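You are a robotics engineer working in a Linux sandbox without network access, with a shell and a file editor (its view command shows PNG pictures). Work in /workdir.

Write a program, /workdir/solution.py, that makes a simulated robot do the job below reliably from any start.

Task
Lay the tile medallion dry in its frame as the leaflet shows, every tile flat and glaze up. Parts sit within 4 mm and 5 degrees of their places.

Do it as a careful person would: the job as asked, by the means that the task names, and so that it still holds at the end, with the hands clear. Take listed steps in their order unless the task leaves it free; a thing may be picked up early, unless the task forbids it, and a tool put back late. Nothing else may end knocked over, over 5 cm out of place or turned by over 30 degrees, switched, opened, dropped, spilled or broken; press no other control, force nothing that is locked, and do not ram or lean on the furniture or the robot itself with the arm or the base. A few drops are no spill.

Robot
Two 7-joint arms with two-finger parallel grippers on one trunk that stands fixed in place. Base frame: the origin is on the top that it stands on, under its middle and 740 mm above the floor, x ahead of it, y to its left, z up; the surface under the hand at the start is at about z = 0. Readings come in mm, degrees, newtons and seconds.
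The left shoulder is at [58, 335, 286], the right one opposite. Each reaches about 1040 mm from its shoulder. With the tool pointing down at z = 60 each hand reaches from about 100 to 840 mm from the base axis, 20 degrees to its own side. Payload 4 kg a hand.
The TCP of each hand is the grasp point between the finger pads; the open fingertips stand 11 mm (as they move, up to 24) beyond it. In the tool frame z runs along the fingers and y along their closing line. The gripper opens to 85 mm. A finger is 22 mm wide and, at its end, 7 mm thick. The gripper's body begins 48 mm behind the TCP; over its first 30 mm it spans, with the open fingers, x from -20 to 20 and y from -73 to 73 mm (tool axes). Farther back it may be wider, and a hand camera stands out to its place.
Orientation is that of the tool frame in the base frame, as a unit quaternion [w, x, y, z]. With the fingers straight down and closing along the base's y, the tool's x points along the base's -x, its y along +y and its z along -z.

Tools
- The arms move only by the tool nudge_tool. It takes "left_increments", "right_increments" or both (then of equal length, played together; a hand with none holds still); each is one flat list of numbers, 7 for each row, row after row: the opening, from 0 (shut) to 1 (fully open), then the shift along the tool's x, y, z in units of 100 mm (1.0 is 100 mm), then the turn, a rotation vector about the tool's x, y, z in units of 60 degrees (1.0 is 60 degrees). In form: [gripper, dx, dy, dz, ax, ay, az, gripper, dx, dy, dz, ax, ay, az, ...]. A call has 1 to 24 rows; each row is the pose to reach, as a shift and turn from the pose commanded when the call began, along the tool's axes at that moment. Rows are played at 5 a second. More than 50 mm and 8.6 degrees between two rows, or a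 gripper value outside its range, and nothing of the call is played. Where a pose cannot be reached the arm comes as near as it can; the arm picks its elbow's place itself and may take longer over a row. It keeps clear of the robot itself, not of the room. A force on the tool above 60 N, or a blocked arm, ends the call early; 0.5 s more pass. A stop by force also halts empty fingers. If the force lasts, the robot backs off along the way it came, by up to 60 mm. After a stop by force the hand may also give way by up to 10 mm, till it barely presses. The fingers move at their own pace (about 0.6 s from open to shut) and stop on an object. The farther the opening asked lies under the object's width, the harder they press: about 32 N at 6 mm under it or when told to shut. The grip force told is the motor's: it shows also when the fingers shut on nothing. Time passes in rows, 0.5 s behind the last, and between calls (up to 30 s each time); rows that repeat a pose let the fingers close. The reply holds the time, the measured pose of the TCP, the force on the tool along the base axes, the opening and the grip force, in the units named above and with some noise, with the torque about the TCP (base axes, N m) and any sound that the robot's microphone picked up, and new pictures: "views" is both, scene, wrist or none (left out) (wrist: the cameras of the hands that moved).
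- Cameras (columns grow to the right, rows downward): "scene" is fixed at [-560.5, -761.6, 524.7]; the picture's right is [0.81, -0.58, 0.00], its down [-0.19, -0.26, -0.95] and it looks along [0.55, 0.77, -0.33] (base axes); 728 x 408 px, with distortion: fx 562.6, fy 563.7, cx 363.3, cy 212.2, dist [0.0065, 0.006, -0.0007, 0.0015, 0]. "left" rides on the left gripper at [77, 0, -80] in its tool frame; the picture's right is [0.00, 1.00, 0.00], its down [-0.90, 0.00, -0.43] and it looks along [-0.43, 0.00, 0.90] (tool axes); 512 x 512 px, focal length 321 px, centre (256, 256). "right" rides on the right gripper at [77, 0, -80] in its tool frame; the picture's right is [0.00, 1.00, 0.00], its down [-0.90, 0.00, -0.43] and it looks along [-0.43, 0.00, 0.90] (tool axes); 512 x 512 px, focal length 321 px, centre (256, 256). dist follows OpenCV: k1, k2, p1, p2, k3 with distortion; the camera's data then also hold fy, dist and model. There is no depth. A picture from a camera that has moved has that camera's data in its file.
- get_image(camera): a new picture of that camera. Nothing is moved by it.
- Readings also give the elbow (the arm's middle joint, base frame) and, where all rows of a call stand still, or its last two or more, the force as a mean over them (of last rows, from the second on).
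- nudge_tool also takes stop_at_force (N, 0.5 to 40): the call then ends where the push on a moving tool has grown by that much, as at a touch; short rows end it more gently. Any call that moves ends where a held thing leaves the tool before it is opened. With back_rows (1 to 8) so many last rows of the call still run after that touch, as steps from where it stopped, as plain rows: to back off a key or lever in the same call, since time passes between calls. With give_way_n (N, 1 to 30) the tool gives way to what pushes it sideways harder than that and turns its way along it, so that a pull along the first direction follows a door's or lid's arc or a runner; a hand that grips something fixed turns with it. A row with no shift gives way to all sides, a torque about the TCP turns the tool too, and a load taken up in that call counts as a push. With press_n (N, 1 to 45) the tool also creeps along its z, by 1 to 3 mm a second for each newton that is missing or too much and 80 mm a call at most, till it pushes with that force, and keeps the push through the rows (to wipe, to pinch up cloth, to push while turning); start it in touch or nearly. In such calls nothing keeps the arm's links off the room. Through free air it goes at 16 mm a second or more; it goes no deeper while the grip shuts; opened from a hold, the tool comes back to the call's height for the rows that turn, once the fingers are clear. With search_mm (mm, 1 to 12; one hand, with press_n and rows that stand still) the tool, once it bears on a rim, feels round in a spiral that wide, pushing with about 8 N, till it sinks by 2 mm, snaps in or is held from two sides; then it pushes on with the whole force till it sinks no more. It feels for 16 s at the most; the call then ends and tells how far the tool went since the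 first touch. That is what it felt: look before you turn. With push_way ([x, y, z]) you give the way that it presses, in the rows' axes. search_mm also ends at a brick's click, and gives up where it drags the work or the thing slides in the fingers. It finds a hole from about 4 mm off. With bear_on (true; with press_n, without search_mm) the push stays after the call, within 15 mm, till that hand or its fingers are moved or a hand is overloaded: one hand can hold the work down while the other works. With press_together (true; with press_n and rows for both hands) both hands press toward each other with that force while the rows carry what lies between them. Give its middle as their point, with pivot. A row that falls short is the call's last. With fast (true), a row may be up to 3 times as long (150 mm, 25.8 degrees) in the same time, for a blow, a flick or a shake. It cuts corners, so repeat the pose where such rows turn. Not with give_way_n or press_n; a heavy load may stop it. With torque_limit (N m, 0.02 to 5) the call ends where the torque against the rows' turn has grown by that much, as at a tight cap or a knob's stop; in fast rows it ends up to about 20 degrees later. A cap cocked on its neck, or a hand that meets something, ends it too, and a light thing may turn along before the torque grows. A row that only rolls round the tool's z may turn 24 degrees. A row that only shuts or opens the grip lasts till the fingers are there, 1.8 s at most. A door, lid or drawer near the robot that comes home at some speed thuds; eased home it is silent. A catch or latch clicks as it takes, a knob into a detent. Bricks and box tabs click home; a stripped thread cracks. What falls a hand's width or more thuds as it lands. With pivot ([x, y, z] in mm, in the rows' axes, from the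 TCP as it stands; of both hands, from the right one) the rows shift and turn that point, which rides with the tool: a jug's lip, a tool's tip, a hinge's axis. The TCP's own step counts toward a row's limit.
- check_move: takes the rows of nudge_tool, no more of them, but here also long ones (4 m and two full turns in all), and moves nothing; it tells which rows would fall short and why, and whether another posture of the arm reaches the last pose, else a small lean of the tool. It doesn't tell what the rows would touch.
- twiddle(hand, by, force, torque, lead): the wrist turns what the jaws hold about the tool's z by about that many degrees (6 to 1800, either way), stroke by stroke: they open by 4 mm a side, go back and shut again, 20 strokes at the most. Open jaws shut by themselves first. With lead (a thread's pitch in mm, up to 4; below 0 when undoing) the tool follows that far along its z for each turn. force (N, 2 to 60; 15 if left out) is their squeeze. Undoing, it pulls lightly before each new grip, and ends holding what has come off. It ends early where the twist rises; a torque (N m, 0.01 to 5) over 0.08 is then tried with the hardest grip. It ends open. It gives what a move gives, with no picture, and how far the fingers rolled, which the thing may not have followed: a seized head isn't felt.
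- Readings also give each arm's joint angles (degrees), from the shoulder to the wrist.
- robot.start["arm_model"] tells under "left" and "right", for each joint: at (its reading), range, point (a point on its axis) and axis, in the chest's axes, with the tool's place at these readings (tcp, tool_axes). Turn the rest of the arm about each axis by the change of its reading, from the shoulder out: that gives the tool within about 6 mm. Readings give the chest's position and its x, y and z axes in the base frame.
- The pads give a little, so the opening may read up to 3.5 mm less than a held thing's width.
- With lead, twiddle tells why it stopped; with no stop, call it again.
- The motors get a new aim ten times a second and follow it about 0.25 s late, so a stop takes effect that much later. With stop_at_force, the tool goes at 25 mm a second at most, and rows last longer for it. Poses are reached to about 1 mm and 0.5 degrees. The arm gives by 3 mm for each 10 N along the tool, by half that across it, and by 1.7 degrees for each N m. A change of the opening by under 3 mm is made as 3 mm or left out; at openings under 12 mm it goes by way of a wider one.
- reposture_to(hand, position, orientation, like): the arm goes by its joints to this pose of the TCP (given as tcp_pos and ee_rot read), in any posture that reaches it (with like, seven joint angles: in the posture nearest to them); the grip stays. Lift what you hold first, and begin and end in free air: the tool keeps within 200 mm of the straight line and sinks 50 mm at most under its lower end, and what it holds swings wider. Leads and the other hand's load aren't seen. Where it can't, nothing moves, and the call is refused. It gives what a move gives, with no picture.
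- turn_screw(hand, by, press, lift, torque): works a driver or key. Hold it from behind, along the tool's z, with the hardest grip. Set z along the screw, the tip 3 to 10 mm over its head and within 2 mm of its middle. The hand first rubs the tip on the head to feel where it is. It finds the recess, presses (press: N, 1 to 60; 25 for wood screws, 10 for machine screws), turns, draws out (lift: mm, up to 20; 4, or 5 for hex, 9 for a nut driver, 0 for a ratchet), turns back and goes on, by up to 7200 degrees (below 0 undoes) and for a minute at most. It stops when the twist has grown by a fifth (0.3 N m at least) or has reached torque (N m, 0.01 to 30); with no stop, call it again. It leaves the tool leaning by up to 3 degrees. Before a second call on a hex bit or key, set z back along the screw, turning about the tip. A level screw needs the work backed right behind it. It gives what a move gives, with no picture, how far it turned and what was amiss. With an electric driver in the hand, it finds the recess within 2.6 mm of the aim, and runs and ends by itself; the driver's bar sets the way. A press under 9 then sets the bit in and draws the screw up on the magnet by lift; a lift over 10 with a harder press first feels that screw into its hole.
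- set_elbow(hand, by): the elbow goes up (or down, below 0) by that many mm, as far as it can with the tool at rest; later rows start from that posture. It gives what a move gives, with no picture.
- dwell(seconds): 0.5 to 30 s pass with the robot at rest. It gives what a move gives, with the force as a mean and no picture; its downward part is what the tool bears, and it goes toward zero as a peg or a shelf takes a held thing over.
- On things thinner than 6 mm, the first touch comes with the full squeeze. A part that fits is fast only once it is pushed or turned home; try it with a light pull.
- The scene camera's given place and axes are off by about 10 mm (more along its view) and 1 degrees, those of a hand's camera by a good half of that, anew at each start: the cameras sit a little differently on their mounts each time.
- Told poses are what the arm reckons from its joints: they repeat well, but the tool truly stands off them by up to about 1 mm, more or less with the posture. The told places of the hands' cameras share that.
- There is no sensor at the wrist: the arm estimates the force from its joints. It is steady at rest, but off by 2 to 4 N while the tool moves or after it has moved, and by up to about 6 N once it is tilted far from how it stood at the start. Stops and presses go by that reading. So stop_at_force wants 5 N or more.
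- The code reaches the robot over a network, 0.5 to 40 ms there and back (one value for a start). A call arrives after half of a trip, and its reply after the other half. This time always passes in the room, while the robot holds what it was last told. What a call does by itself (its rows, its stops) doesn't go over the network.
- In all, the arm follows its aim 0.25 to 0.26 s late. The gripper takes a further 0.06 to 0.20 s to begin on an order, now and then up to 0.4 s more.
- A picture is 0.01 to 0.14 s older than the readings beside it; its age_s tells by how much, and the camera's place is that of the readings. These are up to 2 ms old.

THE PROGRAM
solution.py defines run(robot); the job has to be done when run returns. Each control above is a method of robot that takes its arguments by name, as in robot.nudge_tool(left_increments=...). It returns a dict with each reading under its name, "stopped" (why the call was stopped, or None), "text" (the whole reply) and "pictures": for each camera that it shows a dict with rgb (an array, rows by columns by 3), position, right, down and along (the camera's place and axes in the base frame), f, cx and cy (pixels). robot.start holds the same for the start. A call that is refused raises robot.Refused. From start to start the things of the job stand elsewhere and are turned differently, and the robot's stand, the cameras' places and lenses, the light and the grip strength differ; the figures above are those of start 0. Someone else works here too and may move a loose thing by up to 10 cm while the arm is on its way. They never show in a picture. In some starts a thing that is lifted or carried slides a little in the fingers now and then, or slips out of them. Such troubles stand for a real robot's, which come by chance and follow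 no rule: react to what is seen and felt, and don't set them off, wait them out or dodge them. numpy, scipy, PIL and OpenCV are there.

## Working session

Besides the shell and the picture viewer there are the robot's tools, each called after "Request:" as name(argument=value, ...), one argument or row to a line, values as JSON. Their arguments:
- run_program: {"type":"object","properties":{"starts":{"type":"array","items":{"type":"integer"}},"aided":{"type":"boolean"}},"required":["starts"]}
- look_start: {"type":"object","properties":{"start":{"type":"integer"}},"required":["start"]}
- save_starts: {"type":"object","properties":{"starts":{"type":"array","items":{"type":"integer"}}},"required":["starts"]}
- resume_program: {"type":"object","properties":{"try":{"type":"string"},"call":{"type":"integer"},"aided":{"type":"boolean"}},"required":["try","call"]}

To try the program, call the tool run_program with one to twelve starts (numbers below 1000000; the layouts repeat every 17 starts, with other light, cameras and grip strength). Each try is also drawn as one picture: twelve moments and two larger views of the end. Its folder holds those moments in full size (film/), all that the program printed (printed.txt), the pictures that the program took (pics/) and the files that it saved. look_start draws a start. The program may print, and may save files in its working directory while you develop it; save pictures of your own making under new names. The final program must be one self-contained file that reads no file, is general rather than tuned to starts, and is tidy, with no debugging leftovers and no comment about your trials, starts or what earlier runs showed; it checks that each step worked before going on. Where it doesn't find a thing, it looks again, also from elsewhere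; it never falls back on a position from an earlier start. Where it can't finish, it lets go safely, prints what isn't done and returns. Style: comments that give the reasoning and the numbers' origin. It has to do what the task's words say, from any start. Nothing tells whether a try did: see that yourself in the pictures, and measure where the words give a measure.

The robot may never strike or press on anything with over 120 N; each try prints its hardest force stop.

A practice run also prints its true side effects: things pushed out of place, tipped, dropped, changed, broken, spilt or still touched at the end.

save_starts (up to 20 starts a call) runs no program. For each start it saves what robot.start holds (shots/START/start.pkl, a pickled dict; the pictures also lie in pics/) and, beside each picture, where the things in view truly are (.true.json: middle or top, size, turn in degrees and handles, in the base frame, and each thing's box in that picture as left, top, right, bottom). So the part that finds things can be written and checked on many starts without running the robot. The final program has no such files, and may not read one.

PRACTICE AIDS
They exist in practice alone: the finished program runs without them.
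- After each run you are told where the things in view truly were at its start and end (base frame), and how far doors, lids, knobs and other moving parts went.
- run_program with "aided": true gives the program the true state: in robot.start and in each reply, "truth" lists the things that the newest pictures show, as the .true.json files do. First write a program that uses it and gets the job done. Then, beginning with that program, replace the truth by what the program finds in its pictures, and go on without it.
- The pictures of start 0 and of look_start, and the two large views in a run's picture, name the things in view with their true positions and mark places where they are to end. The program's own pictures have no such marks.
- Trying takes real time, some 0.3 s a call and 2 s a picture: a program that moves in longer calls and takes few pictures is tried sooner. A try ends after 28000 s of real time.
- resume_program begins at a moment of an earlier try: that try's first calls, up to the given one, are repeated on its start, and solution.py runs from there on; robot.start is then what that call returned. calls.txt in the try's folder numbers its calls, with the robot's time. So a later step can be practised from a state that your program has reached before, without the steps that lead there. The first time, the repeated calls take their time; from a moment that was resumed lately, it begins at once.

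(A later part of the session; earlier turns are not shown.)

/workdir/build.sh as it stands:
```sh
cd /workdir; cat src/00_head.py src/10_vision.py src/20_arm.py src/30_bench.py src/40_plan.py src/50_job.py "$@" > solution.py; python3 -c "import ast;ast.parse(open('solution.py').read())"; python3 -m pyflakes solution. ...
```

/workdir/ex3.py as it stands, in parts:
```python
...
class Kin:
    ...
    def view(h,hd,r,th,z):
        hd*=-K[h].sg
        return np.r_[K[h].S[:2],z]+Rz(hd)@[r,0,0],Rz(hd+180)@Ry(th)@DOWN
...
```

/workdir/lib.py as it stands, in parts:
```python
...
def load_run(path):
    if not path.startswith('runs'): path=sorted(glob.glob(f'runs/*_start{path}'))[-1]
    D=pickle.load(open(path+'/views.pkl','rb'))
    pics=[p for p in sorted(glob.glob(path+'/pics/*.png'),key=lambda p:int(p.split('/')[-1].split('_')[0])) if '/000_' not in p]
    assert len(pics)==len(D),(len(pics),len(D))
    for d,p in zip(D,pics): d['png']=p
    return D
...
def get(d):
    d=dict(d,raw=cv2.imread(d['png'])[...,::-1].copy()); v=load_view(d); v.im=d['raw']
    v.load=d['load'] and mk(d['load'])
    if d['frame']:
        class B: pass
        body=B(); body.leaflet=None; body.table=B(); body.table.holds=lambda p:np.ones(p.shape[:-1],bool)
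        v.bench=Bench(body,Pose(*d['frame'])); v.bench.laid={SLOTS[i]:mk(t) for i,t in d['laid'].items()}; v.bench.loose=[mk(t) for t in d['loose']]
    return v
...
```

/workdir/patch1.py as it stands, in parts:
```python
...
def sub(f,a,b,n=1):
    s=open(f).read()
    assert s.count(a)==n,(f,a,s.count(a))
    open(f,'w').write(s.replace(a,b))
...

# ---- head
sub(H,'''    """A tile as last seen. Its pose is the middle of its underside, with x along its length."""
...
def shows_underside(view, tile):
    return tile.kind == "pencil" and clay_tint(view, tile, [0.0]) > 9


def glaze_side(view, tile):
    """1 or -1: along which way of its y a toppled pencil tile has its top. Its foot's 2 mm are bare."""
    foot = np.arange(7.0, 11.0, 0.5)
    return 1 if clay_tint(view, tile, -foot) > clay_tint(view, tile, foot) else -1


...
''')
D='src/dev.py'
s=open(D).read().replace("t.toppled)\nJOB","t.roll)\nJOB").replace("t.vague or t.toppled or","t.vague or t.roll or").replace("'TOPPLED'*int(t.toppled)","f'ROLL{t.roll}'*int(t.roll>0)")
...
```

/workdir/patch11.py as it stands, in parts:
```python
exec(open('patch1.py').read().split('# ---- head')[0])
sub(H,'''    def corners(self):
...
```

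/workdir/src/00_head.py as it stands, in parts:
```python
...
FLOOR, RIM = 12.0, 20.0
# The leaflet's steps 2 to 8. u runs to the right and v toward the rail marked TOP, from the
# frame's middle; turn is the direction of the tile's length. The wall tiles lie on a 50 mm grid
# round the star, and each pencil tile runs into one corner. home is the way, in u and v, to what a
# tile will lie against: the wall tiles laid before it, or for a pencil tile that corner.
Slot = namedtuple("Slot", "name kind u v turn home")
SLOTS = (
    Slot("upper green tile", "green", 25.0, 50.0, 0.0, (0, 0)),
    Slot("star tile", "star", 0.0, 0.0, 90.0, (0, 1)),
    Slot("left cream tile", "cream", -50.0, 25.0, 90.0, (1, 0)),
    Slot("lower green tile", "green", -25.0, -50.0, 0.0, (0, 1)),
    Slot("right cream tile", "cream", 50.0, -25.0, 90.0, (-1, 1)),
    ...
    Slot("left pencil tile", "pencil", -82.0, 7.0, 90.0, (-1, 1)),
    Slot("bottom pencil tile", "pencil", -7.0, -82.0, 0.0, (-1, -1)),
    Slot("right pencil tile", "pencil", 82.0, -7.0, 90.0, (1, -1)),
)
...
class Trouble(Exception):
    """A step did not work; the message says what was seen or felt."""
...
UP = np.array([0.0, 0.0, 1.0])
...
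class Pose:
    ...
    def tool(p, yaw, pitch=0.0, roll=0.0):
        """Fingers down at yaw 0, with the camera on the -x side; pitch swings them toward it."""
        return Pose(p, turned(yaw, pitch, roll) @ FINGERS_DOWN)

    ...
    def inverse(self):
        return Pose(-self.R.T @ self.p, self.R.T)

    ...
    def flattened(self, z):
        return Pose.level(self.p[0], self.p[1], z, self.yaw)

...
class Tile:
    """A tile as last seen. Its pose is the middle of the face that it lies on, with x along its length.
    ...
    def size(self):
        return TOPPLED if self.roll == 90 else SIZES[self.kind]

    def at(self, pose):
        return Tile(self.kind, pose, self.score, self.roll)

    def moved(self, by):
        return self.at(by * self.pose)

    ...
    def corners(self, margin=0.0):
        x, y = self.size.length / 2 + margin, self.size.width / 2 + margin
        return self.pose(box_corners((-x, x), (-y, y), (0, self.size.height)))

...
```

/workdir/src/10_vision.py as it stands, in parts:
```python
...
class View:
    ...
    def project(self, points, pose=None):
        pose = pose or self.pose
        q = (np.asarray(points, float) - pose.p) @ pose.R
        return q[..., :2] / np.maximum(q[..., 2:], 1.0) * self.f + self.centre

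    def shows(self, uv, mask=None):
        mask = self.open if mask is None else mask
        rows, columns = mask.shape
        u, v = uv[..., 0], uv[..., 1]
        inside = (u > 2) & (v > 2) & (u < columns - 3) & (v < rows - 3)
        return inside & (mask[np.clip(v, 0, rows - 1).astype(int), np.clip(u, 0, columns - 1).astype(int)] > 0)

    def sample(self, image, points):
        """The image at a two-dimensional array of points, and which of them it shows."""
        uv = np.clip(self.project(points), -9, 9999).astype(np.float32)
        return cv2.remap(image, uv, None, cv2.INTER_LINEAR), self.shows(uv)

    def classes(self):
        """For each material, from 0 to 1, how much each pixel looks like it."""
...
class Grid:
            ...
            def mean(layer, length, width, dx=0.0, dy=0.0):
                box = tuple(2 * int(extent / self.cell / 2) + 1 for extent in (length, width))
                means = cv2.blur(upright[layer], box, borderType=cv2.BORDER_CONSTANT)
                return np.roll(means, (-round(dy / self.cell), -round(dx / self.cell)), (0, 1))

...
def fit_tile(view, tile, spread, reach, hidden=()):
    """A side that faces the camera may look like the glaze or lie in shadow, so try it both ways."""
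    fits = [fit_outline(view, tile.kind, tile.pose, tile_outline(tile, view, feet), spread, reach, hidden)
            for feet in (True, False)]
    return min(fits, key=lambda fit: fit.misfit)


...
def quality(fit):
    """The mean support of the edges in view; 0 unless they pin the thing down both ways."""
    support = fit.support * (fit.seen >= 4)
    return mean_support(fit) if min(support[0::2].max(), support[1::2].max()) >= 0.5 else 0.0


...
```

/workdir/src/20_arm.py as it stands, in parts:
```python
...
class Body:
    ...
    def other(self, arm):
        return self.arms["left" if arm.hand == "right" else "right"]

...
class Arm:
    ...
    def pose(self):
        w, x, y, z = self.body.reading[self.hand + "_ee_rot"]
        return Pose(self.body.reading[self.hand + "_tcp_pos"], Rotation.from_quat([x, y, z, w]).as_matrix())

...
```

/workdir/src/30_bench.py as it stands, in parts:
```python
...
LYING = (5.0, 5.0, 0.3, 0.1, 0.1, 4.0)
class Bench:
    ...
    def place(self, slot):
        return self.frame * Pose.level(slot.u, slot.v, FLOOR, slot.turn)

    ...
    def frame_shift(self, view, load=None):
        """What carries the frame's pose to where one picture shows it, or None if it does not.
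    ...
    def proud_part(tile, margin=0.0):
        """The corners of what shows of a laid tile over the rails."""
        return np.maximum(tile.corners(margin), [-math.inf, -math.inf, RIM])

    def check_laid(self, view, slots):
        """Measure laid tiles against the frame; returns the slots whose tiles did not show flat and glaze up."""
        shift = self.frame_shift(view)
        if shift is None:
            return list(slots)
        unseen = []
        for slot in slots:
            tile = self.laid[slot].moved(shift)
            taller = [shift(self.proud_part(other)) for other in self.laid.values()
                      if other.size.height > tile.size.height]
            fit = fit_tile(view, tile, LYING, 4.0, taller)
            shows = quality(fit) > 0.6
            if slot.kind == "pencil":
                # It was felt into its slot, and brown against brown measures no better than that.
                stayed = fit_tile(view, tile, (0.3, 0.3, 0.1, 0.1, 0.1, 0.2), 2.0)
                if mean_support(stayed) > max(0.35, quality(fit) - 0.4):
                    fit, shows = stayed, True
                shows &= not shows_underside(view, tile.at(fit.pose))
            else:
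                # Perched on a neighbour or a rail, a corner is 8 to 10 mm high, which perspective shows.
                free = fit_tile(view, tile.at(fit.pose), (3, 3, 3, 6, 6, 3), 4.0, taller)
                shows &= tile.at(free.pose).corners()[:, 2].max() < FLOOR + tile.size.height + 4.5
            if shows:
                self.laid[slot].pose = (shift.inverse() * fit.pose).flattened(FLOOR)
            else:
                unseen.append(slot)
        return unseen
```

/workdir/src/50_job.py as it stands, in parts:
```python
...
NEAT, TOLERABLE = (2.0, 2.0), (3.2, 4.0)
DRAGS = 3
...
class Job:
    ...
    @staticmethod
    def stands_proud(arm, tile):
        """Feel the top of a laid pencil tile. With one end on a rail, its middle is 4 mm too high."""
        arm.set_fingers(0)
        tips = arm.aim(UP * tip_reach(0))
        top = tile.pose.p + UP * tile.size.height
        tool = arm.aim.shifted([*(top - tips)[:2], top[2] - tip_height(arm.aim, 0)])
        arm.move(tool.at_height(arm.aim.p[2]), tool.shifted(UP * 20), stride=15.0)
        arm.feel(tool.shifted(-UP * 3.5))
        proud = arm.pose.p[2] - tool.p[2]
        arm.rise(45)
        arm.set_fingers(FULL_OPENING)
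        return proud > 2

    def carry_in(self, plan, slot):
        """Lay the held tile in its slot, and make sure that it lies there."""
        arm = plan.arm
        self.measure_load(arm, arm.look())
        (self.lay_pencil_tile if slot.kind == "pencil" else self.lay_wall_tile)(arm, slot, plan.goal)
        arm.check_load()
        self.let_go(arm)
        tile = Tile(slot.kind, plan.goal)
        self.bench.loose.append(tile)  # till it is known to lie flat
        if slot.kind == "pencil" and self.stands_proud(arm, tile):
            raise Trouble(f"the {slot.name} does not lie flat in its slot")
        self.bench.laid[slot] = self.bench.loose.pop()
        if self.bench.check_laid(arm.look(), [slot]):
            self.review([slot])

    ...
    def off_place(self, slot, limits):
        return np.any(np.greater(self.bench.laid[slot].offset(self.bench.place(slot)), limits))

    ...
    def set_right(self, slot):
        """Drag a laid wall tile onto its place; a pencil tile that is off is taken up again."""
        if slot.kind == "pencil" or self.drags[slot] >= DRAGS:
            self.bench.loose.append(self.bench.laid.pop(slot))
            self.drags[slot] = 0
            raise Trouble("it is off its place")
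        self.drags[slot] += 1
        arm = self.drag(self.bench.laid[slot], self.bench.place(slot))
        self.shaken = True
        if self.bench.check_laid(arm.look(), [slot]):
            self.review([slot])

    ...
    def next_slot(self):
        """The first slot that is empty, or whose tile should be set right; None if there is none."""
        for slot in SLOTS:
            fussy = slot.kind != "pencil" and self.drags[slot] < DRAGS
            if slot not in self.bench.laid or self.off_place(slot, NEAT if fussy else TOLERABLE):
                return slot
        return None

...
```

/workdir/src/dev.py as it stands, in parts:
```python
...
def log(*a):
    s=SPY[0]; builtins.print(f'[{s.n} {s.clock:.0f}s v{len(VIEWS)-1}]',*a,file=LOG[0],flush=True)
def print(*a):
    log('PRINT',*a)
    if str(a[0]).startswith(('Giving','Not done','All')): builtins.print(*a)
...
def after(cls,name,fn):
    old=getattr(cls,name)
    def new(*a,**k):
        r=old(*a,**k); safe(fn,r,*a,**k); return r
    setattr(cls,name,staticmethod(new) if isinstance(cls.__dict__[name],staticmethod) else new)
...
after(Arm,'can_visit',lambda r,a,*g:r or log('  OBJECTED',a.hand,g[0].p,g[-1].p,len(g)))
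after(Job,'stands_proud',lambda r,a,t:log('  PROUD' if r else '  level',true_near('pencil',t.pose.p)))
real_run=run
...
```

```bash
cd /workdir && cat > t_pen4.py <<'EOF'
exec(open('lib.py').read())
o=[];names=[]
for f in sorted(glob.glob('runs/01[7-9]*/views.pkl')+glob.glob('runs/02*/views.pkl')):
    try: D=load_run(f[:-10])
    except Exception as e: continue
    prev=set()
    for i,d in enumerate(D):
        now=set(d['laid'] or ()); new=now-prev; prev=now
        if not d['laid'] or max(d['laid'])<5 or d['load']: continue
        v=get(d); b=v.bench
        if np.linalg.norm((v.tool.p-b.frame.p)[:2])>130: continue
        if not new and np.linalg.norm(v.project(b.frame.p+UP*RIM)-[256,190])>30: continue
        shift=b.frame_shift(v); cl=v.classes()['pencil']
        for k in (new or now):
            if k<5: continue
            s=SLOTS[k]; tile=Tile('pencil',b.place(s)).moved(shift)
            sg=np.sign((b.frame.R@[*s.home,0])@tile.pose.R[:,0])
            x,y=np.meshgrid(np.arange(-80,100,1.0),[-2,0,2]); pts=tile.pose(np.dstack([sg*x,y,np.full(x.shape,19)]))
            br,sh=v.sample(cl,pts); br=br.max(0); sh=sh.all(0); x=x[0]
            def m(a,c):
                w=(x>=a)&(x<c)&sh
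                return br[w].mean() if w.sum()>=.5*(c-a) else np.nan
            o.append((bool(new),m(-76,76),m(72,80),m(72+5,80+5),m(72+7,80+7),m(72+10,80+10),m(72+14,80+14))); names.append((f[5:-10],i,k))
o=np.array(o)
for n in (1,0):
    a=o[o[:,0]==n,1:]; print('laid' if n else 'review',len(a),np.isnan(a).sum(0)); print(np.nanpercentile(a,[0,2,10,50,90,98,100],axis=0).T)
for r,n in zip(o,names):
    if not r[2]>.6 or r[1]<.8: print(n,r)
EOF
python3 t_pen4.py
```

```text
laid 92 [0 0 0 0 0 0]
[[0.74 0.9  1.   1.   1.   1.   1.  ]
 [0.62 0.92 1.   1.   1.   1.   1.  ]
 [0.23 0.35 0.47 0.71 0.85 0.88 0.89]
 [0.1  0.11 0.23 0.46 0.6  0.63 0.64]
 [0.   0.   0.03 0.14 0.24 0.27 0.27]
 [0.   0.   0.   0.   0.21 0.26 0.28]]
review 142 [ 0 30 34 36 37 37]
[[0.95 1.   1.   1.   1.   1.   1.  ]
 [0.74 0.97 1.   1.   1.   1.   1.  ]
 [0.37 0.46 0.54 0.68 0.78 0.9  1.  ]
 [0.12 0.21 0.29 0.44 0.53 0.61 0.73]
 [0.   0.   0.   0.07 0.15 0.2  0.29]
 [0.   0.   0.   0.   0.02 0.04 0.06]]
('017_start110', 76, 6) [ 0.  1. nan nan nan nan nan]
('018_start119', 78, 6) [ 0.  1. nan nan nan nan nan]
('018_start120', 74, 6) [ 0.  1. nan nan nan nan nan]
('018_start120', 89, 6) [ 0.  1. nan nan nan nan nan]
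('018_start120', 91, 6) [ 0.  1. nan nan nan nan nan]
('018_start120', 92, 7) [ 0.  1. nan nan nan nan nan]
('018_start121', 81, 6) [ 0.  1. nan nan nan nan nan]
('018_start122', 85, 6) [ 0.  1. nan nan nan nan nan]
('018_start123', 82, 8) [1.   0.74 1.   0.78 0.53 0.15 0.  ]
('018_start123', 83, 5) [ 0.  1. nan nan nan nan nan]
('018_start123', 85, 5) [ 0.  1. nan nan nan nan nan]
('018_start124', 79, 6) [ 0.  1. nan nan nan nan nan]
('019_start125', 81, 5) [ 0.  1. nan nan nan nan nan]
('019_start126', 78, 6) [ 0.  1. nan nan nan nan nan]
('019_start126', 80, 6) [ 0.  1. nan nan nan nan nan]
('019_start127', 74, 6) [ 0.  1. nan nan nan nan nan]
('019_start127', 75, 7) [ 0.  1. nan nan nan nan nan]
('019_start130', 76, 6) [ 0.  1. nan nan nan nan nan]
('020_start131', 83, 6) [ 0.  1. nan nan nan nan nan]
('020_start131', 90, 6) [ 0.  1. nan nan nan nan nan]
('020_start132', 74, 5) [ 0.  1. nan nan nan nan nan]
('020_start132', 76, 5) [ 0.  1. nan nan nan nan nan]
('020_start134', 89, 6) [ 0.  1. nan nan nan nan nan]
('020_start135', 74, 5) [ 0.  1. nan nan nan nan nan]
('022_start2001', 89, 6) [ 0.  1. nan nan nan nan nan]
('022_start2006', 95, 6) [ 0.  1. nan nan nan nan nan]
('028_start70001', 82, 6) [ 0.  1. nan nan nan nan nan]
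('028_start70001', 84, 6) [ 0.  1. nan nan nan nan nan]
('028_start70002', 81, 5) [ 0.  1. nan nan nan nan nan]
('028_start70002', 90, 5) [ 0.  1. nan nan nan nan nan]
('028_start70003', 78, 6) [ 0.  1. nan nan nan nan nan]
```

```bash
cd /workdir && grep -h "^\[.*pick " runs/01[2-9]*/out.txt runs/02*/out.txt -A3 | awk '/pick /{if(g!="")print g, res; g=""; res="ok"; if(match($0,/grip [^ ]+ \[[^]]*\]/)){s=substr($0,RSTART,RLENGTH); gsub(/[][]/," ",s); n=split(s,a," "); if(a[3]+0!=0) g="skew " a[3]+0 " pitch " a[4]+0}} /Setback/{res=substr($0,index($0,"Setback"),45)} END{if(g!="")print g,res}' | sort | uniq -c
cat > patch12.py <<'EOF'
exec(open('patch1.py').read().split('# ---- head')[0])
sub(H,'''# frame's middle; turn is the direction of the tile's length. The wall tiles lie on a 50 mm grid
# round the star, and each pencil tile runs into one corner. home is the way, in u and v, to what a
# tile will lie against: the wall tiles laid before it, or for a pencil tile that corner.
''','''# frame's middle; turn is the direction of the tile's length. The wall tiles lie on a 50 mm grid
# round the star, and each pencil tile points into one corner. home is the way, in u and v, to what
# a tile will lie against: the wall tiles laid before it, or for a pencil tile that corner.
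''')
sub(H,'''-7.0, -82.0, 0.0, (-1, -1)),''','''-7.0, -82.0, 180.0, (-1, -1)),''')
sub(H,'''82.0, -7.0, 90.0, (1, -1)),''','''82.0, -7.0, 270.0, (1, -1)),''')
sub(V,'''def glaze_side(view, tile):
''','''def shows_glaze(view, tile):
    """Whether a pencil tile's brown shows along its top, up to the last 7 mm of the end that it points with."""
    x, y = np.meshgrid(np.arange(-81.0, 82.0), (-2.0, 0.0, 2.0))
    line = tile.pose(np.dstack([x, y, np.full(x.shape, tile.size.height - 1.0)]))
    brown, shown = view.sample(view.classes()["pencil"], line)
    brown, shown = brown.max(0), shown.all(0)
    end = brown[shown & (x[0] > 74)]
    return (shown.mean() > 0.5 and brown[shown].mean() > 0.5 and end.sum() >= len(end) / 2
            and not shows_underside(view, tile))


def glaze_side(view, tile):
''')
s=open(B).read(); i=s.index('    def check_laid(')
s=s[:i]+'''    def check_laid(self, view, slots):
        """Check laid tiles against the frame; returns the slots whose tiles did not show flat and glaze up."""
        shift = self.frame_shift(view)
        return [slot for slot in slots if shift is None or not self.shows_laid(view, shift, slot)]

    def shows_laid(self, view, shift, slot):
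        """Whether a tile shows in its slot; a wall tile's pose is brought up to date."""
        if slot.kind == "pencil":
            # It was felt into a slot with 2 mm of play, and brown against brown measures no better than that.
            return shows_glaze(view, Tile(slot.kind, shift * self.place(slot)))
        tile = self.laid[slot].moved(shift)
        taller = [shift(self.proud_part(other)) for other in self.laid.values() if other.kind == "pencil"]
        fit = fit_tile(view, tile, LYING, 4.0, taller)
        # Perched on a neighbour or a rail, a corner is 8 to 10 mm high, which perspective shows.
        free = fit_tile(view, tile.at(fit.pose), (3, 3, 3, 6, 6, 3), 4.0, taller)
        if quality(fit) <= 0.6 or tile.at(free.pose).corners()[:, 2].max() > FLOOR + tile.size.height + 4.5:
            return False
        self.laid[slot].pose = (shift.inverse() * fit.pose).flattened(FLOOR)
        return True


'''
open(B,'w').write(s)
sub(J,'''    def stands_proud(arm, tile):
''','''    def feels_level(arm, tile):
''')
sub(J,'''        return proud > 2
''','''        return abs(proud) < 2
''')
sub(J,'''and self.stands_proud(arm, tile):''','''and not self.feels_level(arm, tile):''')
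sub(J,'''        """Drag a laid wall tile onto its place; a pencil tile that is off is taken up again."""
        if slot.kind == "pencil" or self.drags[slot] >= DRAGS:
''','''        """Drag a laid wall tile onto its place; if that has not helped, it is to be taken up again."""
        if self.drags[slot] >= DRAGS:
''')
sub(J,'''raise Trouble("it is off its place")''','''raise Trouble(f"the {slot.name} stays off its place")''')
sub(J,'''            fussy = slot.kind != "pencil" and self.drags[slot] < DRAGS
            if slot not in self.bench.laid or self.off_place(slot, NEAT if fussy else TOLERABLE):
''','''            if slot not in self.bench.laid or self.off_place(slot, NEAT if self.drags[slot] < DRAGS else TOLERABLE):
''')
sub('src/dev.py','''after(Job,'stands_proud',lambda r,a,t:log('  PROUD' if r else''','''after(Job,'feels_level',lambda r,a,t:log('  PROUD' if not r else''')
EOF
python3 patch12.py; tail -c 300 old/src_final_a/30_bench.py | cat -A | tail -4; sh build.sh; timeout 550 python3 t_plan.py 2>&1 | cut -c1-260
```

```text
      3 skew -12 pitch -12 ok
      1 skew -12 pitch 45 Setback: the left arm was stopped (stopped in
      1 skew -12 pitch 45 ok
      1 skew -24 pitch -12 Setback: the fingers shut to 41 mm on the gre
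      2 skew -24 pitch -12 Setback: the fingers shut to 42 mm on the gre
      1 skew -24 pitch -12 Setback: the right arm was stopped (stopped i
      2 skew -24 pitch 35 ok
      1 skew -24 pitch 45 ok
      1 skew -34 pitch 54 ok
      3 skew 12 pitch -24 ok
      4 skew 12 pitch 24 ok
      2 skew 34 pitch 45 ok
                unseen.append(slot)$
        return unseen$
$
$
2119 solution.py
17 n9 err12 min0.95 t3 | r0.9 r1.7(s307,-193 a-8 p-5 s0) r0.4 l4.5(Rg186,481 a-3 p-24 s0) r0.1 l1.9(c417,575 a-21 p-5 s0) r0.5 l1.8(p458,364 a-13 p-5 s0) l3.6(Rp92,-145 a0 p0 s0) r0.2 l2.1(p161,647 a-6 p-10 s0) t4
18 n9 err17 min0.98 t3 | l0.2 l0.5 l0.6 r0.4 l0.8 r0.3 r1.1 l1.1 l4.2(Rp189,482 a-4 p-24 s0) l0.4 t2
19 n9 err15 min0.95 t3 | l1.0 r0.4 r1.3 r1.5(g204,393 a21 p5 s0) l1.4 r0.5 l1.3 r1.8(p348,-273 a-4 p-5 s0) l1.8(p194,594 a-4 p-5 s0) t1
20 n9 err6 min0.99 t3 | l0.9 r0.2 r1.6(c152,-14 a-2 p-5 s0) l3.1(g226,605 a-23 p-10 s0) l6.5(Rc150,403 a-34 p-24 s0) r0.1 l0.8 r1.3 r2.0(p311,-284 a-13 p-5 s0) l1.3 t3
21 n9 err7 min0.99 t4 | l0.9 l0.2 r1.2 r1.2 l12.6(Rc153,-306 a6 p45 s-24) l0.5 l0.1 r1.1 r2.0(p338,-441 a-6 p-10 s0) l2.4(p297,340 a-6 p-10 s0) t2
22 n9 err12 min0.97 t3 | l0.1 r1.6(s51,83 a-8 p-5 s0) l0.2 l0.1 r0.2 l0.5 l0.6 l0.6 r1.5 t1
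23 n9 err21 min0.99 t3 | r0.5 l0.2 l0.3 r1.4 l0.3 r0.2 l1.6(p330,404 a-4 p-5 s0) r3.2(p243,-443 a-28 p-10 s0) r3.4(p250,-381 a-28 p-10 s0) t4
24 n9 err18 min0.98 t3 | l0.3 r0.1 r0.2 r2.6(g792,-24 a35 p10 s0) l0.7 l0.1 r0.4 l0.6 l8.5(Rp914,157 a9 p45 s24) l0.3 t2
25 n9 err8 min0.98 t3 | l0.4 l0.7 r0.4 l2.0(g293,475 a-13 p-10 s0) l0.6 r0.3 r0.7 r1.7(p336,-379 a-4 p-5 s0) l2.4(p298,368 a-6 p-10 s0) t1
26 n9 err12 min0.97 t3 | r0.8 r0.2 r0.9 r2.2(g212,423 a23 p10 s0) l1.9(c243,704 a-21 p-5 s0) r0.7 l1.6(p434,501 a-13 p-5 s0) r1.7(p317,-182 a-4 p-5 s0) l4.9(Rp157,538 a-4 p-24 s12) r0.1 t2
27 n9 err21 min0.94 t3 | r0.2 r0.5 r0.6 l2.2(g293,-164 a-13 p-10 s0) l4.7(Rc199,426 a-19 p-24 s0) r0.4 r1.1 l2.0(p384,403 a-6 p-10 s0) l2.5(p277,529 a-6 p-10 s0) l1.3 t2
28 n9 err9 min0.98 t3 | r0.5 r0.4 r0.8 l2.4(g483,366 a-13 p-10 s0) l1.9(c327,-329 a-11 p-5 s0) l0.7 l1.5 l2.8(p228,612 a-15 p-10 s0) r2.6(p292,423 a31 p10 s0) t1
29 n9 err8 min0.97 t3 | r1.4 l0.1 r0.2 l4.4(Rg794,265 a3 p24 s12) l0.1 l8.2(Rc945,196 a23 p45 s-12) l0.2 l0.1 l0.7 l1.4 r2.8(p779,30 a44 p10 s0) t3
```

```bash
cd /workdir && ls && cat build.sh && wc -l src/*.py solution.py && grep -n "class Grip" -A 90 src/40_plan.py
```

```text
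base_lib.py
build.sh
cal0.py
col.py
contact.py
ends.py
ex1.py
ex2.py
ex3.py
ex4.py
lg.sh
lg2.sh
lib.py
mont.py
mont2.py
old
patch1.py
patch10.py
patch11.py
patch12.py
patch2.py
patch3.py
patch4.py
patch5.py
patch6.py
patch7.py
patch8.py
patch9.py
pics
pr.sh
replay.py
runs
shots
show.py
solution.py
src
start0
sum.sh
t1.py
t2.py
t3.py
t5.py
t6.py
t_al2.py
t_along.py
t_find.py
t_laid.py
t_leaf.py
t_load.py
t_mem.py
t_off.py
t_pen.py
t_pen2.py
t_pen3.py
t_pen4.py
t_plan.py
t_route.py
t_sheet.py
t_shift.py
t_shift2.py
t_shift3.py
t_slide.py
t_survey.py
t_tilt.py
v
cd /workdir; cat src/00_head.py src/10_vision.py src/20_arm.py src/30_bench.py src/40_plan.py src/50_job.py "$@" > solution.py; python3 -c "import ast;ast.parse(open('solution.py').read())"; python3 -m pyflakes solution.py 2>/dev/null | head; wc -l solution.py
   238 src/00_head.py
   489 src/10_vision.py
   400 src/20_arm.py
   173 src/30_bench.py
   232 src/40_plan.py
   587 src/50_job.py
    79 src/dev.py
    30 src/drop.py
    14 src/trace.py
  2119 solution.py
  4361 total
5:class Grip:
6-    """A way to take a tile by its long sides, as tool poses in the tile's axes.
7-
8-    along is the place on its length and foot the height of the fingertips' lowest corner over its
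9-    underside. pitch leans the hand along the tile, which gains reach. skew turns the jaws off the
10-    tile's direction, so that it swings into line as they shut. They come down wider by slack.
11-    """
12-
13-    def __init__(self, size, along, foot, pitch=0.0, skew=0.0, slack=14.0, cost=0.0):
14-        sine, cosine = math.sin(math.radians(pitch)), math.cos(math.radians(pitch))
15-        # A steeply leaning pad touches the tile round its lowest corner only.
16-        lead = -11 * cosine * np.sign(pitch) * ramp(abs(pitch), 10, 35)
17-        tips = Pose.tool([lead, 0, foot + 11 * abs(sine)], 0, pitch)
18-        tool = tips.varied([0, 0, -tip_reach(size.width), 0, 0, 0])
19-        self.taking, self.holding = Pose.level(along, 0, 0, skew) * tool, Pose.level(along, 0, 0, 0) * tool
20-        askew = math.radians(abs(skew))
21-        span = (size.width + (14 + 1.2 * size.height) * math.sin(askew)) / math.cos(askew)
22-        self.opening = min(span + slack, FULL_OPENING)
23-        self.skew = skew
24-        self.cost = cost + (skew / 20) ** 2
25-
26-
27-def laying_grips(size):
28-    """Grips that can go into the frame, where the fingers must stay over the wall tiles' tops.
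29-
30-    A wall tile is held by its upper 5 mm, and a pencil tile by the 9 mm that will stand out. Both
31-    ends of that show in the hand's camera if it is held 8 mm off its middle; from more than 40 mm
32-    off, the hand would not feel the far end stay on a rail.
33-    """
34-    foot, middle, spare = (11.0, 8.0, 32.0) if size == SIZES["pencil"] else (5.0, 0.0, size.length / 2 - 18)
35-    return [Grip(size, middle + share * spare, foot, pitch, cost=(share * spare / 40) ** 2 + (pitch / 9) ** 2)
36-            for share, pitch in itertools.product((0, 0.3, -0.3, 0.6, -0.6, 1, -1), (0, 5, -5, 10, -10))]
37-
38-
39-def fetching_grips(tile):
40-    """Deep grips, for bringing a tile out from where it is hard to get at, and shallow ones for tight spots."""
41-    size = tile.size
42-    # A rolled pencil tile is to be handed over, so most of it should stand out, away from the camera.
43-    best = -32.0 if tile.roll else 0.0
44-    places = np.linspace(-1, 1, 5) * (size.length / 2 - 18)
45-    grips = [Grip(size, along, 2.0, pitch, skew, cost=((along - best) / 40) ** 2 + (pitch / 35) ** 2)
46-             for along, pitch, skew in itertools.product(places, (0, 12, -12, 24, -24, 35, 45, 54),
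47-                                                         (0, 12, -12, 24, -24, 34, -34))]
48-    grips += [Grip(size, along, foot, slack=slack, cost=((along - best) / 40) ** 2 + 0.5 + 3 / slack)
49-              for along, foot, slack in itertools.product(places, (2.0, 0.55 * size.height), (14.0, 5.0))]
50-    if tile.vague:  # wide jaws forgive a wrong place
51-        for grip in grips:
52-            grip.cost += 2
53-        grips += [Grip(size, along, 2.0, slack=26.0, cost=(along / 40) ** 2) for along in places]
54-    return grips
55-
56-
57-# Take tile, which lies at pose, and put it at goal: in the frame if final, else on the table.
58-Plan = namedtuple("Plan", "cost arm tile pose grip goal final")
59-# The tool poses of the two hands as one takes a rolled pencil tile over, and the taker's grip.
60-Meeting = namedtuple("Meeting", "giving taking holding")
61-
62-# What it costs to put a tile down on the way, in the units of Arm.strain.
63-RELAY_COST = 3.0
64-# How far a hand stands back before and after a handover.
65-STANDOFF = (0.0, 0.0, -70.0, 0.0, 0.0, 0.0)
66-
67-
68-class Planner:
69-    def __init__(self, body, bench):
70-        self.body, self.bench = body, bench
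71-        self.arms = list(body.arms.values())
72-
73-    @staticmethod
74-    def reach_costs(arm, tools, load=None):
75-        above = [tool.shifted(UP * PASSING_HEIGHT) for tool in tools]
76-        return arm.strain(tools, load=load) + 0.3 * arm.strain(above, load=load)
77-
78-    def pick_costs(self, arm, tile, grips, pose=None):
79-        """For each grip the cost of taking a tile with it, and the tile's pose that it goes with."""
80-        poses = [(pose or tile.pose).spun(turn) for turn in range(0, 360, tile.period)]
81-        costs = np.array([self.reach_costs(arm, [pose * grip.taking for grip in grips]) for pose in poses])
82-        for i, j in zip(*np.nonzero(np.isfinite(costs))):
83-            tool, grip = poses[i] * grips[j].taking, grips[j]
84-            points = tool(np.vstack([finger_points(grip.opening), finger_points(tile.size.width)]))
85-            if grip.skew:
86-                points = np.vstack([points, (tool * grip.holding.inverse())(tile.footprint(0, 12) + UP * 5)])
87-            room = min(self.bench.gap(points, but=tile).min(), self.body.clearance(points).min())
88-            costs[i, j] += grip.cost + 1.5 * ramp(room, 6, 0.5) if room > 0.5 and points[:, 2].min() > 0.5 else math.inf
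89-        return costs.min(0) + 5 * max(0.0, 0.9 - tile.score), [poses[i] for i in costs.argmin(0)]
90-
91-    def laying_costs(self, arm, slot, grips):
92-        poses = [self.bench.place(slot).spun(turn) for turn in (0, 180)]
93-        costs = np.array([self.reach_costs(arm, [pose * grip.holding for grip in grips]) for pose in poses])
94-        return costs.min(0), [poses[i] for i in costs.argmin(0)]
95-
```

```bash
cd /workdir && cat src/00_head.py
```

```text
"""Lay the tile medallion dry in its frame, in the order of the leaflet's steps.

Units are mm, degrees and newtons; places are in the base frame unless a comment says otherwise.

The joints of the medallion are about 1 mm wide, which is less than the arms and the cameras are
off. So each hand camera is first calibrated on the frame, heights are felt for with the
fingertips, and a tile is steered to its place by pictures that show it together with the frame.

Each tile is looked at closely before it is taken, watched in the fingers, and measured once it is
laid. One that has slipped, rolled or been moved is found again and brought in anew.
"""
import itertools
import math
from collections import namedtuple

import cv2
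import numpy as np
from scipy.ndimage import gaussian_filter1d
from scipy.optimize import least_squares, linprog
from scipy.spatial.transform import Rotation

# ---------------------------------------------------------------------------------------------
# The kit
# ---------------------------------------------------------------------------------------------

# Length, width, height, and the radius to which the top edges are rounded, as measured on the kit:
# a wall tile is one or two 50 mm modules less a 1 mm joint.
Size = namedtuple("Size", "length width height rounding")
SIZES = {
    "green": Size(99.0, 49.0, 10.0, 1.0),
    "cream": Size(99.0, 49.0, 10.0, 1.0),
    "star": Size(49.0, 49.0, 10.0, 1.0),
    "pencil": Size(163.0, 13.0, 20.0, 4.0),
}
TOPPLED = Size(163.0, 20.0, 13.0, 3.0)  # a pencil tile on its side

# The frame, likewise: half widths of its opening, of its rails' outside and of the board under
# them, and the heights of its floor and of the rails' top over the table.
INNER, OUTER, BOARD = 90.0, 110.0, 113.0
FLOOR, RIM = 12.0, 20.0

# The leaflet's steps 2 to 8. u runs to the right and v toward the rail marked TOP, from the
# frame's middle; turn is the direction of the tile's length. The wall tiles lie on a 50 mm grid
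# round the star, and each pencil tile points into one corner. home is the way, in u and v, to what
# a tile will lie against: the wall tiles laid before it, or for a pencil tile that corner.
Slot = namedtuple("Slot", "name kind u v turn home")
SLOTS = (
    Slot("upper green tile", "green", 25.0, 50.0, 0.0, (0, 0)),
    Slot("star tile", "star", 0.0, 0.0, 90.0, (0, 1)),
    Slot("left cream tile", "cream", -50.0, 25.0, 90.0, (1, 0)),
    Slot("lower green tile", "green", -25.0, -50.0, 0.0, (0, 1)),
    Slot("right cream tile", "cream", 50.0, -25.0, 90.0, (-1, 1)),
    Slot("top pencil tile", "pencil", 7.0, 82.0, 0.0, (1, 1)),
    Slot("left pencil tile", "pencil", -82.0, 7.0, 90.0, (-1, 1)),
    Slot("bottom pencil tile", "pencil", -7.0, -82.0, 180.0, (-1, -1)),
    Slot("right pencil tile", "pencil", 82.0, -7.0, 270.0, (1, -1)),
)

# The leaflet is an A3 sheet, 420 by 297 mm, that leans back on a foot.
LEAFLET_WIDTH, LEAFLET_DEPTH, LEAFLET_HEIGHT, LEAFLET_LEAN = 420.0, 193.0, 265.0, 27.0


class Trouble(Exception):
    """A step did not work; the message says what was seen or felt."""


class Bump(Trouble):
    """An arm met something where there should have been free air."""


class Missing(Trouble):
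    """A tile is not to be seen near where it should be."""


class Refusal(Trouble):
    """The robot would not do what was asked, and nothing has moved."""


# A picture that makes no sense may also end in a computation that fails.
MISHAPS = (Trouble, ArithmeticError, ValueError, cv2.error)


# ---------------------------------------------------------------------------------------------
# Geometry
# ---------------------------------------------------------------------------------------------

UP = np.array([0.0, 0.0, 1.0])
FINGERS_DOWN = np.diag([-1.0, 1.0, -1.0])


def wrap(angle, period=360.0):
    return (angle + period / 2) % period - period / 2


def ramp(value, zero, one):
    return np.clip((value - zero) / (one - zero), 0.0, 1.0)


def turned(yaw, pitch=0.0, roll=0.0):
    return Rotation.from_euler("ZYX", [yaw, pitch, roll], degrees=True).as_matrix()


class Pose:
    """A place p and axes R (as columns)."""

    def __init__(self, p, R):
        self.p, self.R = np.array(p, float), np.array(R, float)

    @staticmethod
    def level(x, y, z, yaw):
        return Pose([x, y, z], turned(yaw))

    @staticmethod
    def tool(p, yaw, pitch=0.0, roll=0.0):
        """Fingers down at yaw 0, with the camera on the -x side; pitch swings them toward it."""
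        return Pose(p, turned(yaw, pitch, roll) @ FINGERS_DOWN)

    def __mul__(self, other):
        return Pose(self.p + self.R @ other.p, self.R @ other.R)

    def __call__(self, points):
        return np.asarray(points, float) @ self.R.T + self.p

    def inverse(self):
        return Pose(-self.R.T @ self.p, self.R.T)

    def shifted(self, by):
        return Pose(self.p + by, self.R)

    def at_height(self, z):
        return Pose([self.p[0], self.p[1], z], self.R)

    def varied(self, x):
        """Shifted by x[:3] along its own axes and turned about them by the vector x[3:]."""
        return self * Pose(x[:3], Rotation.from_rotvec(x[3:], degrees=True).as_matrix())

    def spun(self, turn):
        return self.varied([0, 0, 0, 0, 0, turn])

    def toward(self, other, share):
        step = self.inverse() * other
        return self.varied(share * np.r_[step.p, Rotation.from_matrix(step.R).as_rotvec(degrees=True)])

    def flattened(self, z):
        return Pose.level(self.p[0], self.p[1], z, self.yaw)

    @property
    def yaw(self):
        return math.degrees(math.atan2(self.R[1, 0], self.R[0, 0]))

    @property
    def tilt(self):
        return math.degrees(math.acos(min(1.0, abs(self.R[2, 2]))))

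    @property
    def tool_angles(self):
        return Rotation.from_matrix(self.R @ FINGERS_DOWN).as_euler("ZYX", degrees=True)


def angle_between(a, b):
    return math.degrees(Rotation.from_matrix(a.R.T @ b.R).magnitude())


def box_corners(xs, ys, zs):
    return np.array(list(itertools.product(xs, ys, zs)), float)


def plan_distance(points, pose, length, width):
    """How far points lie outside a rectangle, seen from above (below 0 inside it)."""
    local = np.abs(pose.flattened(0).inverse()(points)[..., :2]) - [length / 2, width / 2]
    return np.linalg.norm(np.maximum(local, 0), axis=-1) + np.minimum(local.max(-1), 0)


def tip_reach(opening):
    """How far the fingertips stand beyond the TCP: 24 mm shut, 11 mm open, on a 60 mm link."""
    return math.sqrt(60.0 ** 2 - (opening / 2 - 5.0) ** 2) - 35.8


def finger_points(opening):
    """In the tool's axes: the pads' corners, the fingers' backs, and the links behind them."""
    gap, tip = opening / 2, tip_reach(opening)
    one = np.vstack([box_corners((-11, 0, 11), (gap, gap + 7), (tip, tip - 15)),
                     box_corners((-9, 9), (gap + 14,), (tip - 6,)),
                     box_corners((-20, 0, 20), (gap + 20, gap + 38), (tip - 38,))])
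    return np.vstack([one, one * [1, -1, 1]])


def tip_height(tool, opening):
    return tool(finger_points(opening))[:, 2].min()


def place_all(poses, points):
    """The same points carried by each of many poses."""
    P, R = np.array([pose.p for pose in poses]), np.array([pose.R for pose in poses])
    return P[:, None] + np.einsum("nij,kj->nki", R, points)


class Tile:
    """A tile as last seen. Its pose is the middle of the face that it lies on, with x along its length.

    A pencil tile that has fallen may have rolled: roll is 90 on its side and 180 with its glaze down.
    """

    def __init__(self, kind, pose, score=1.0, roll=0):
        self.kind, self.pose, self.score, self.roll = kind, pose, score, roll
        self.period = 90 if kind == "star" else 180  # the turn that leaves it looking the same
        self.fallen = False  # it has slipped from the fingers, and may lie on anything
        self.vague = False  # its colour shows, but how it lies could not be measured
        self.misses = 0  # how often it could not be taken

    @property
    def size(self):
        return TOPPLED if self.roll == 90 else SIZES[self.kind]

    def at(self, pose):
        return Tile(self.kind, pose, self.score, self.roll)

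    def moved(self, by):
        return self.at(by * self.pose)

    def offset(self, pose):
        """How far it is from a pose, seen from above, in mm and in degrees."""
        return np.linalg.norm((self.pose.p - pose.p)[:2]), abs(wrap(self.pose.yaw - pose.yaw, self.period))

    def footprint(self, margin, step):
        """Points that cover its underside and a margin round it, in its own axes."""
        xs, ys = (np.linspace(-half, half, math.ceil(2 * half / step) + 1)
                  for half in (self.size.length / 2 + margin, self.size.width / 2 + margin))
        return box_corners(xs, ys, (0,))

    def corners(self, margin=0.0):
        x, y = self.size.length / 2 + margin, self.size.width / 2 + margin
        return self.pose(box_corners((-x, x), (-y, y), (0, self.size.height)))

    def distance(self, points):
        return plan_distance(points, self.pose, self.size.length, self.size.width)
```

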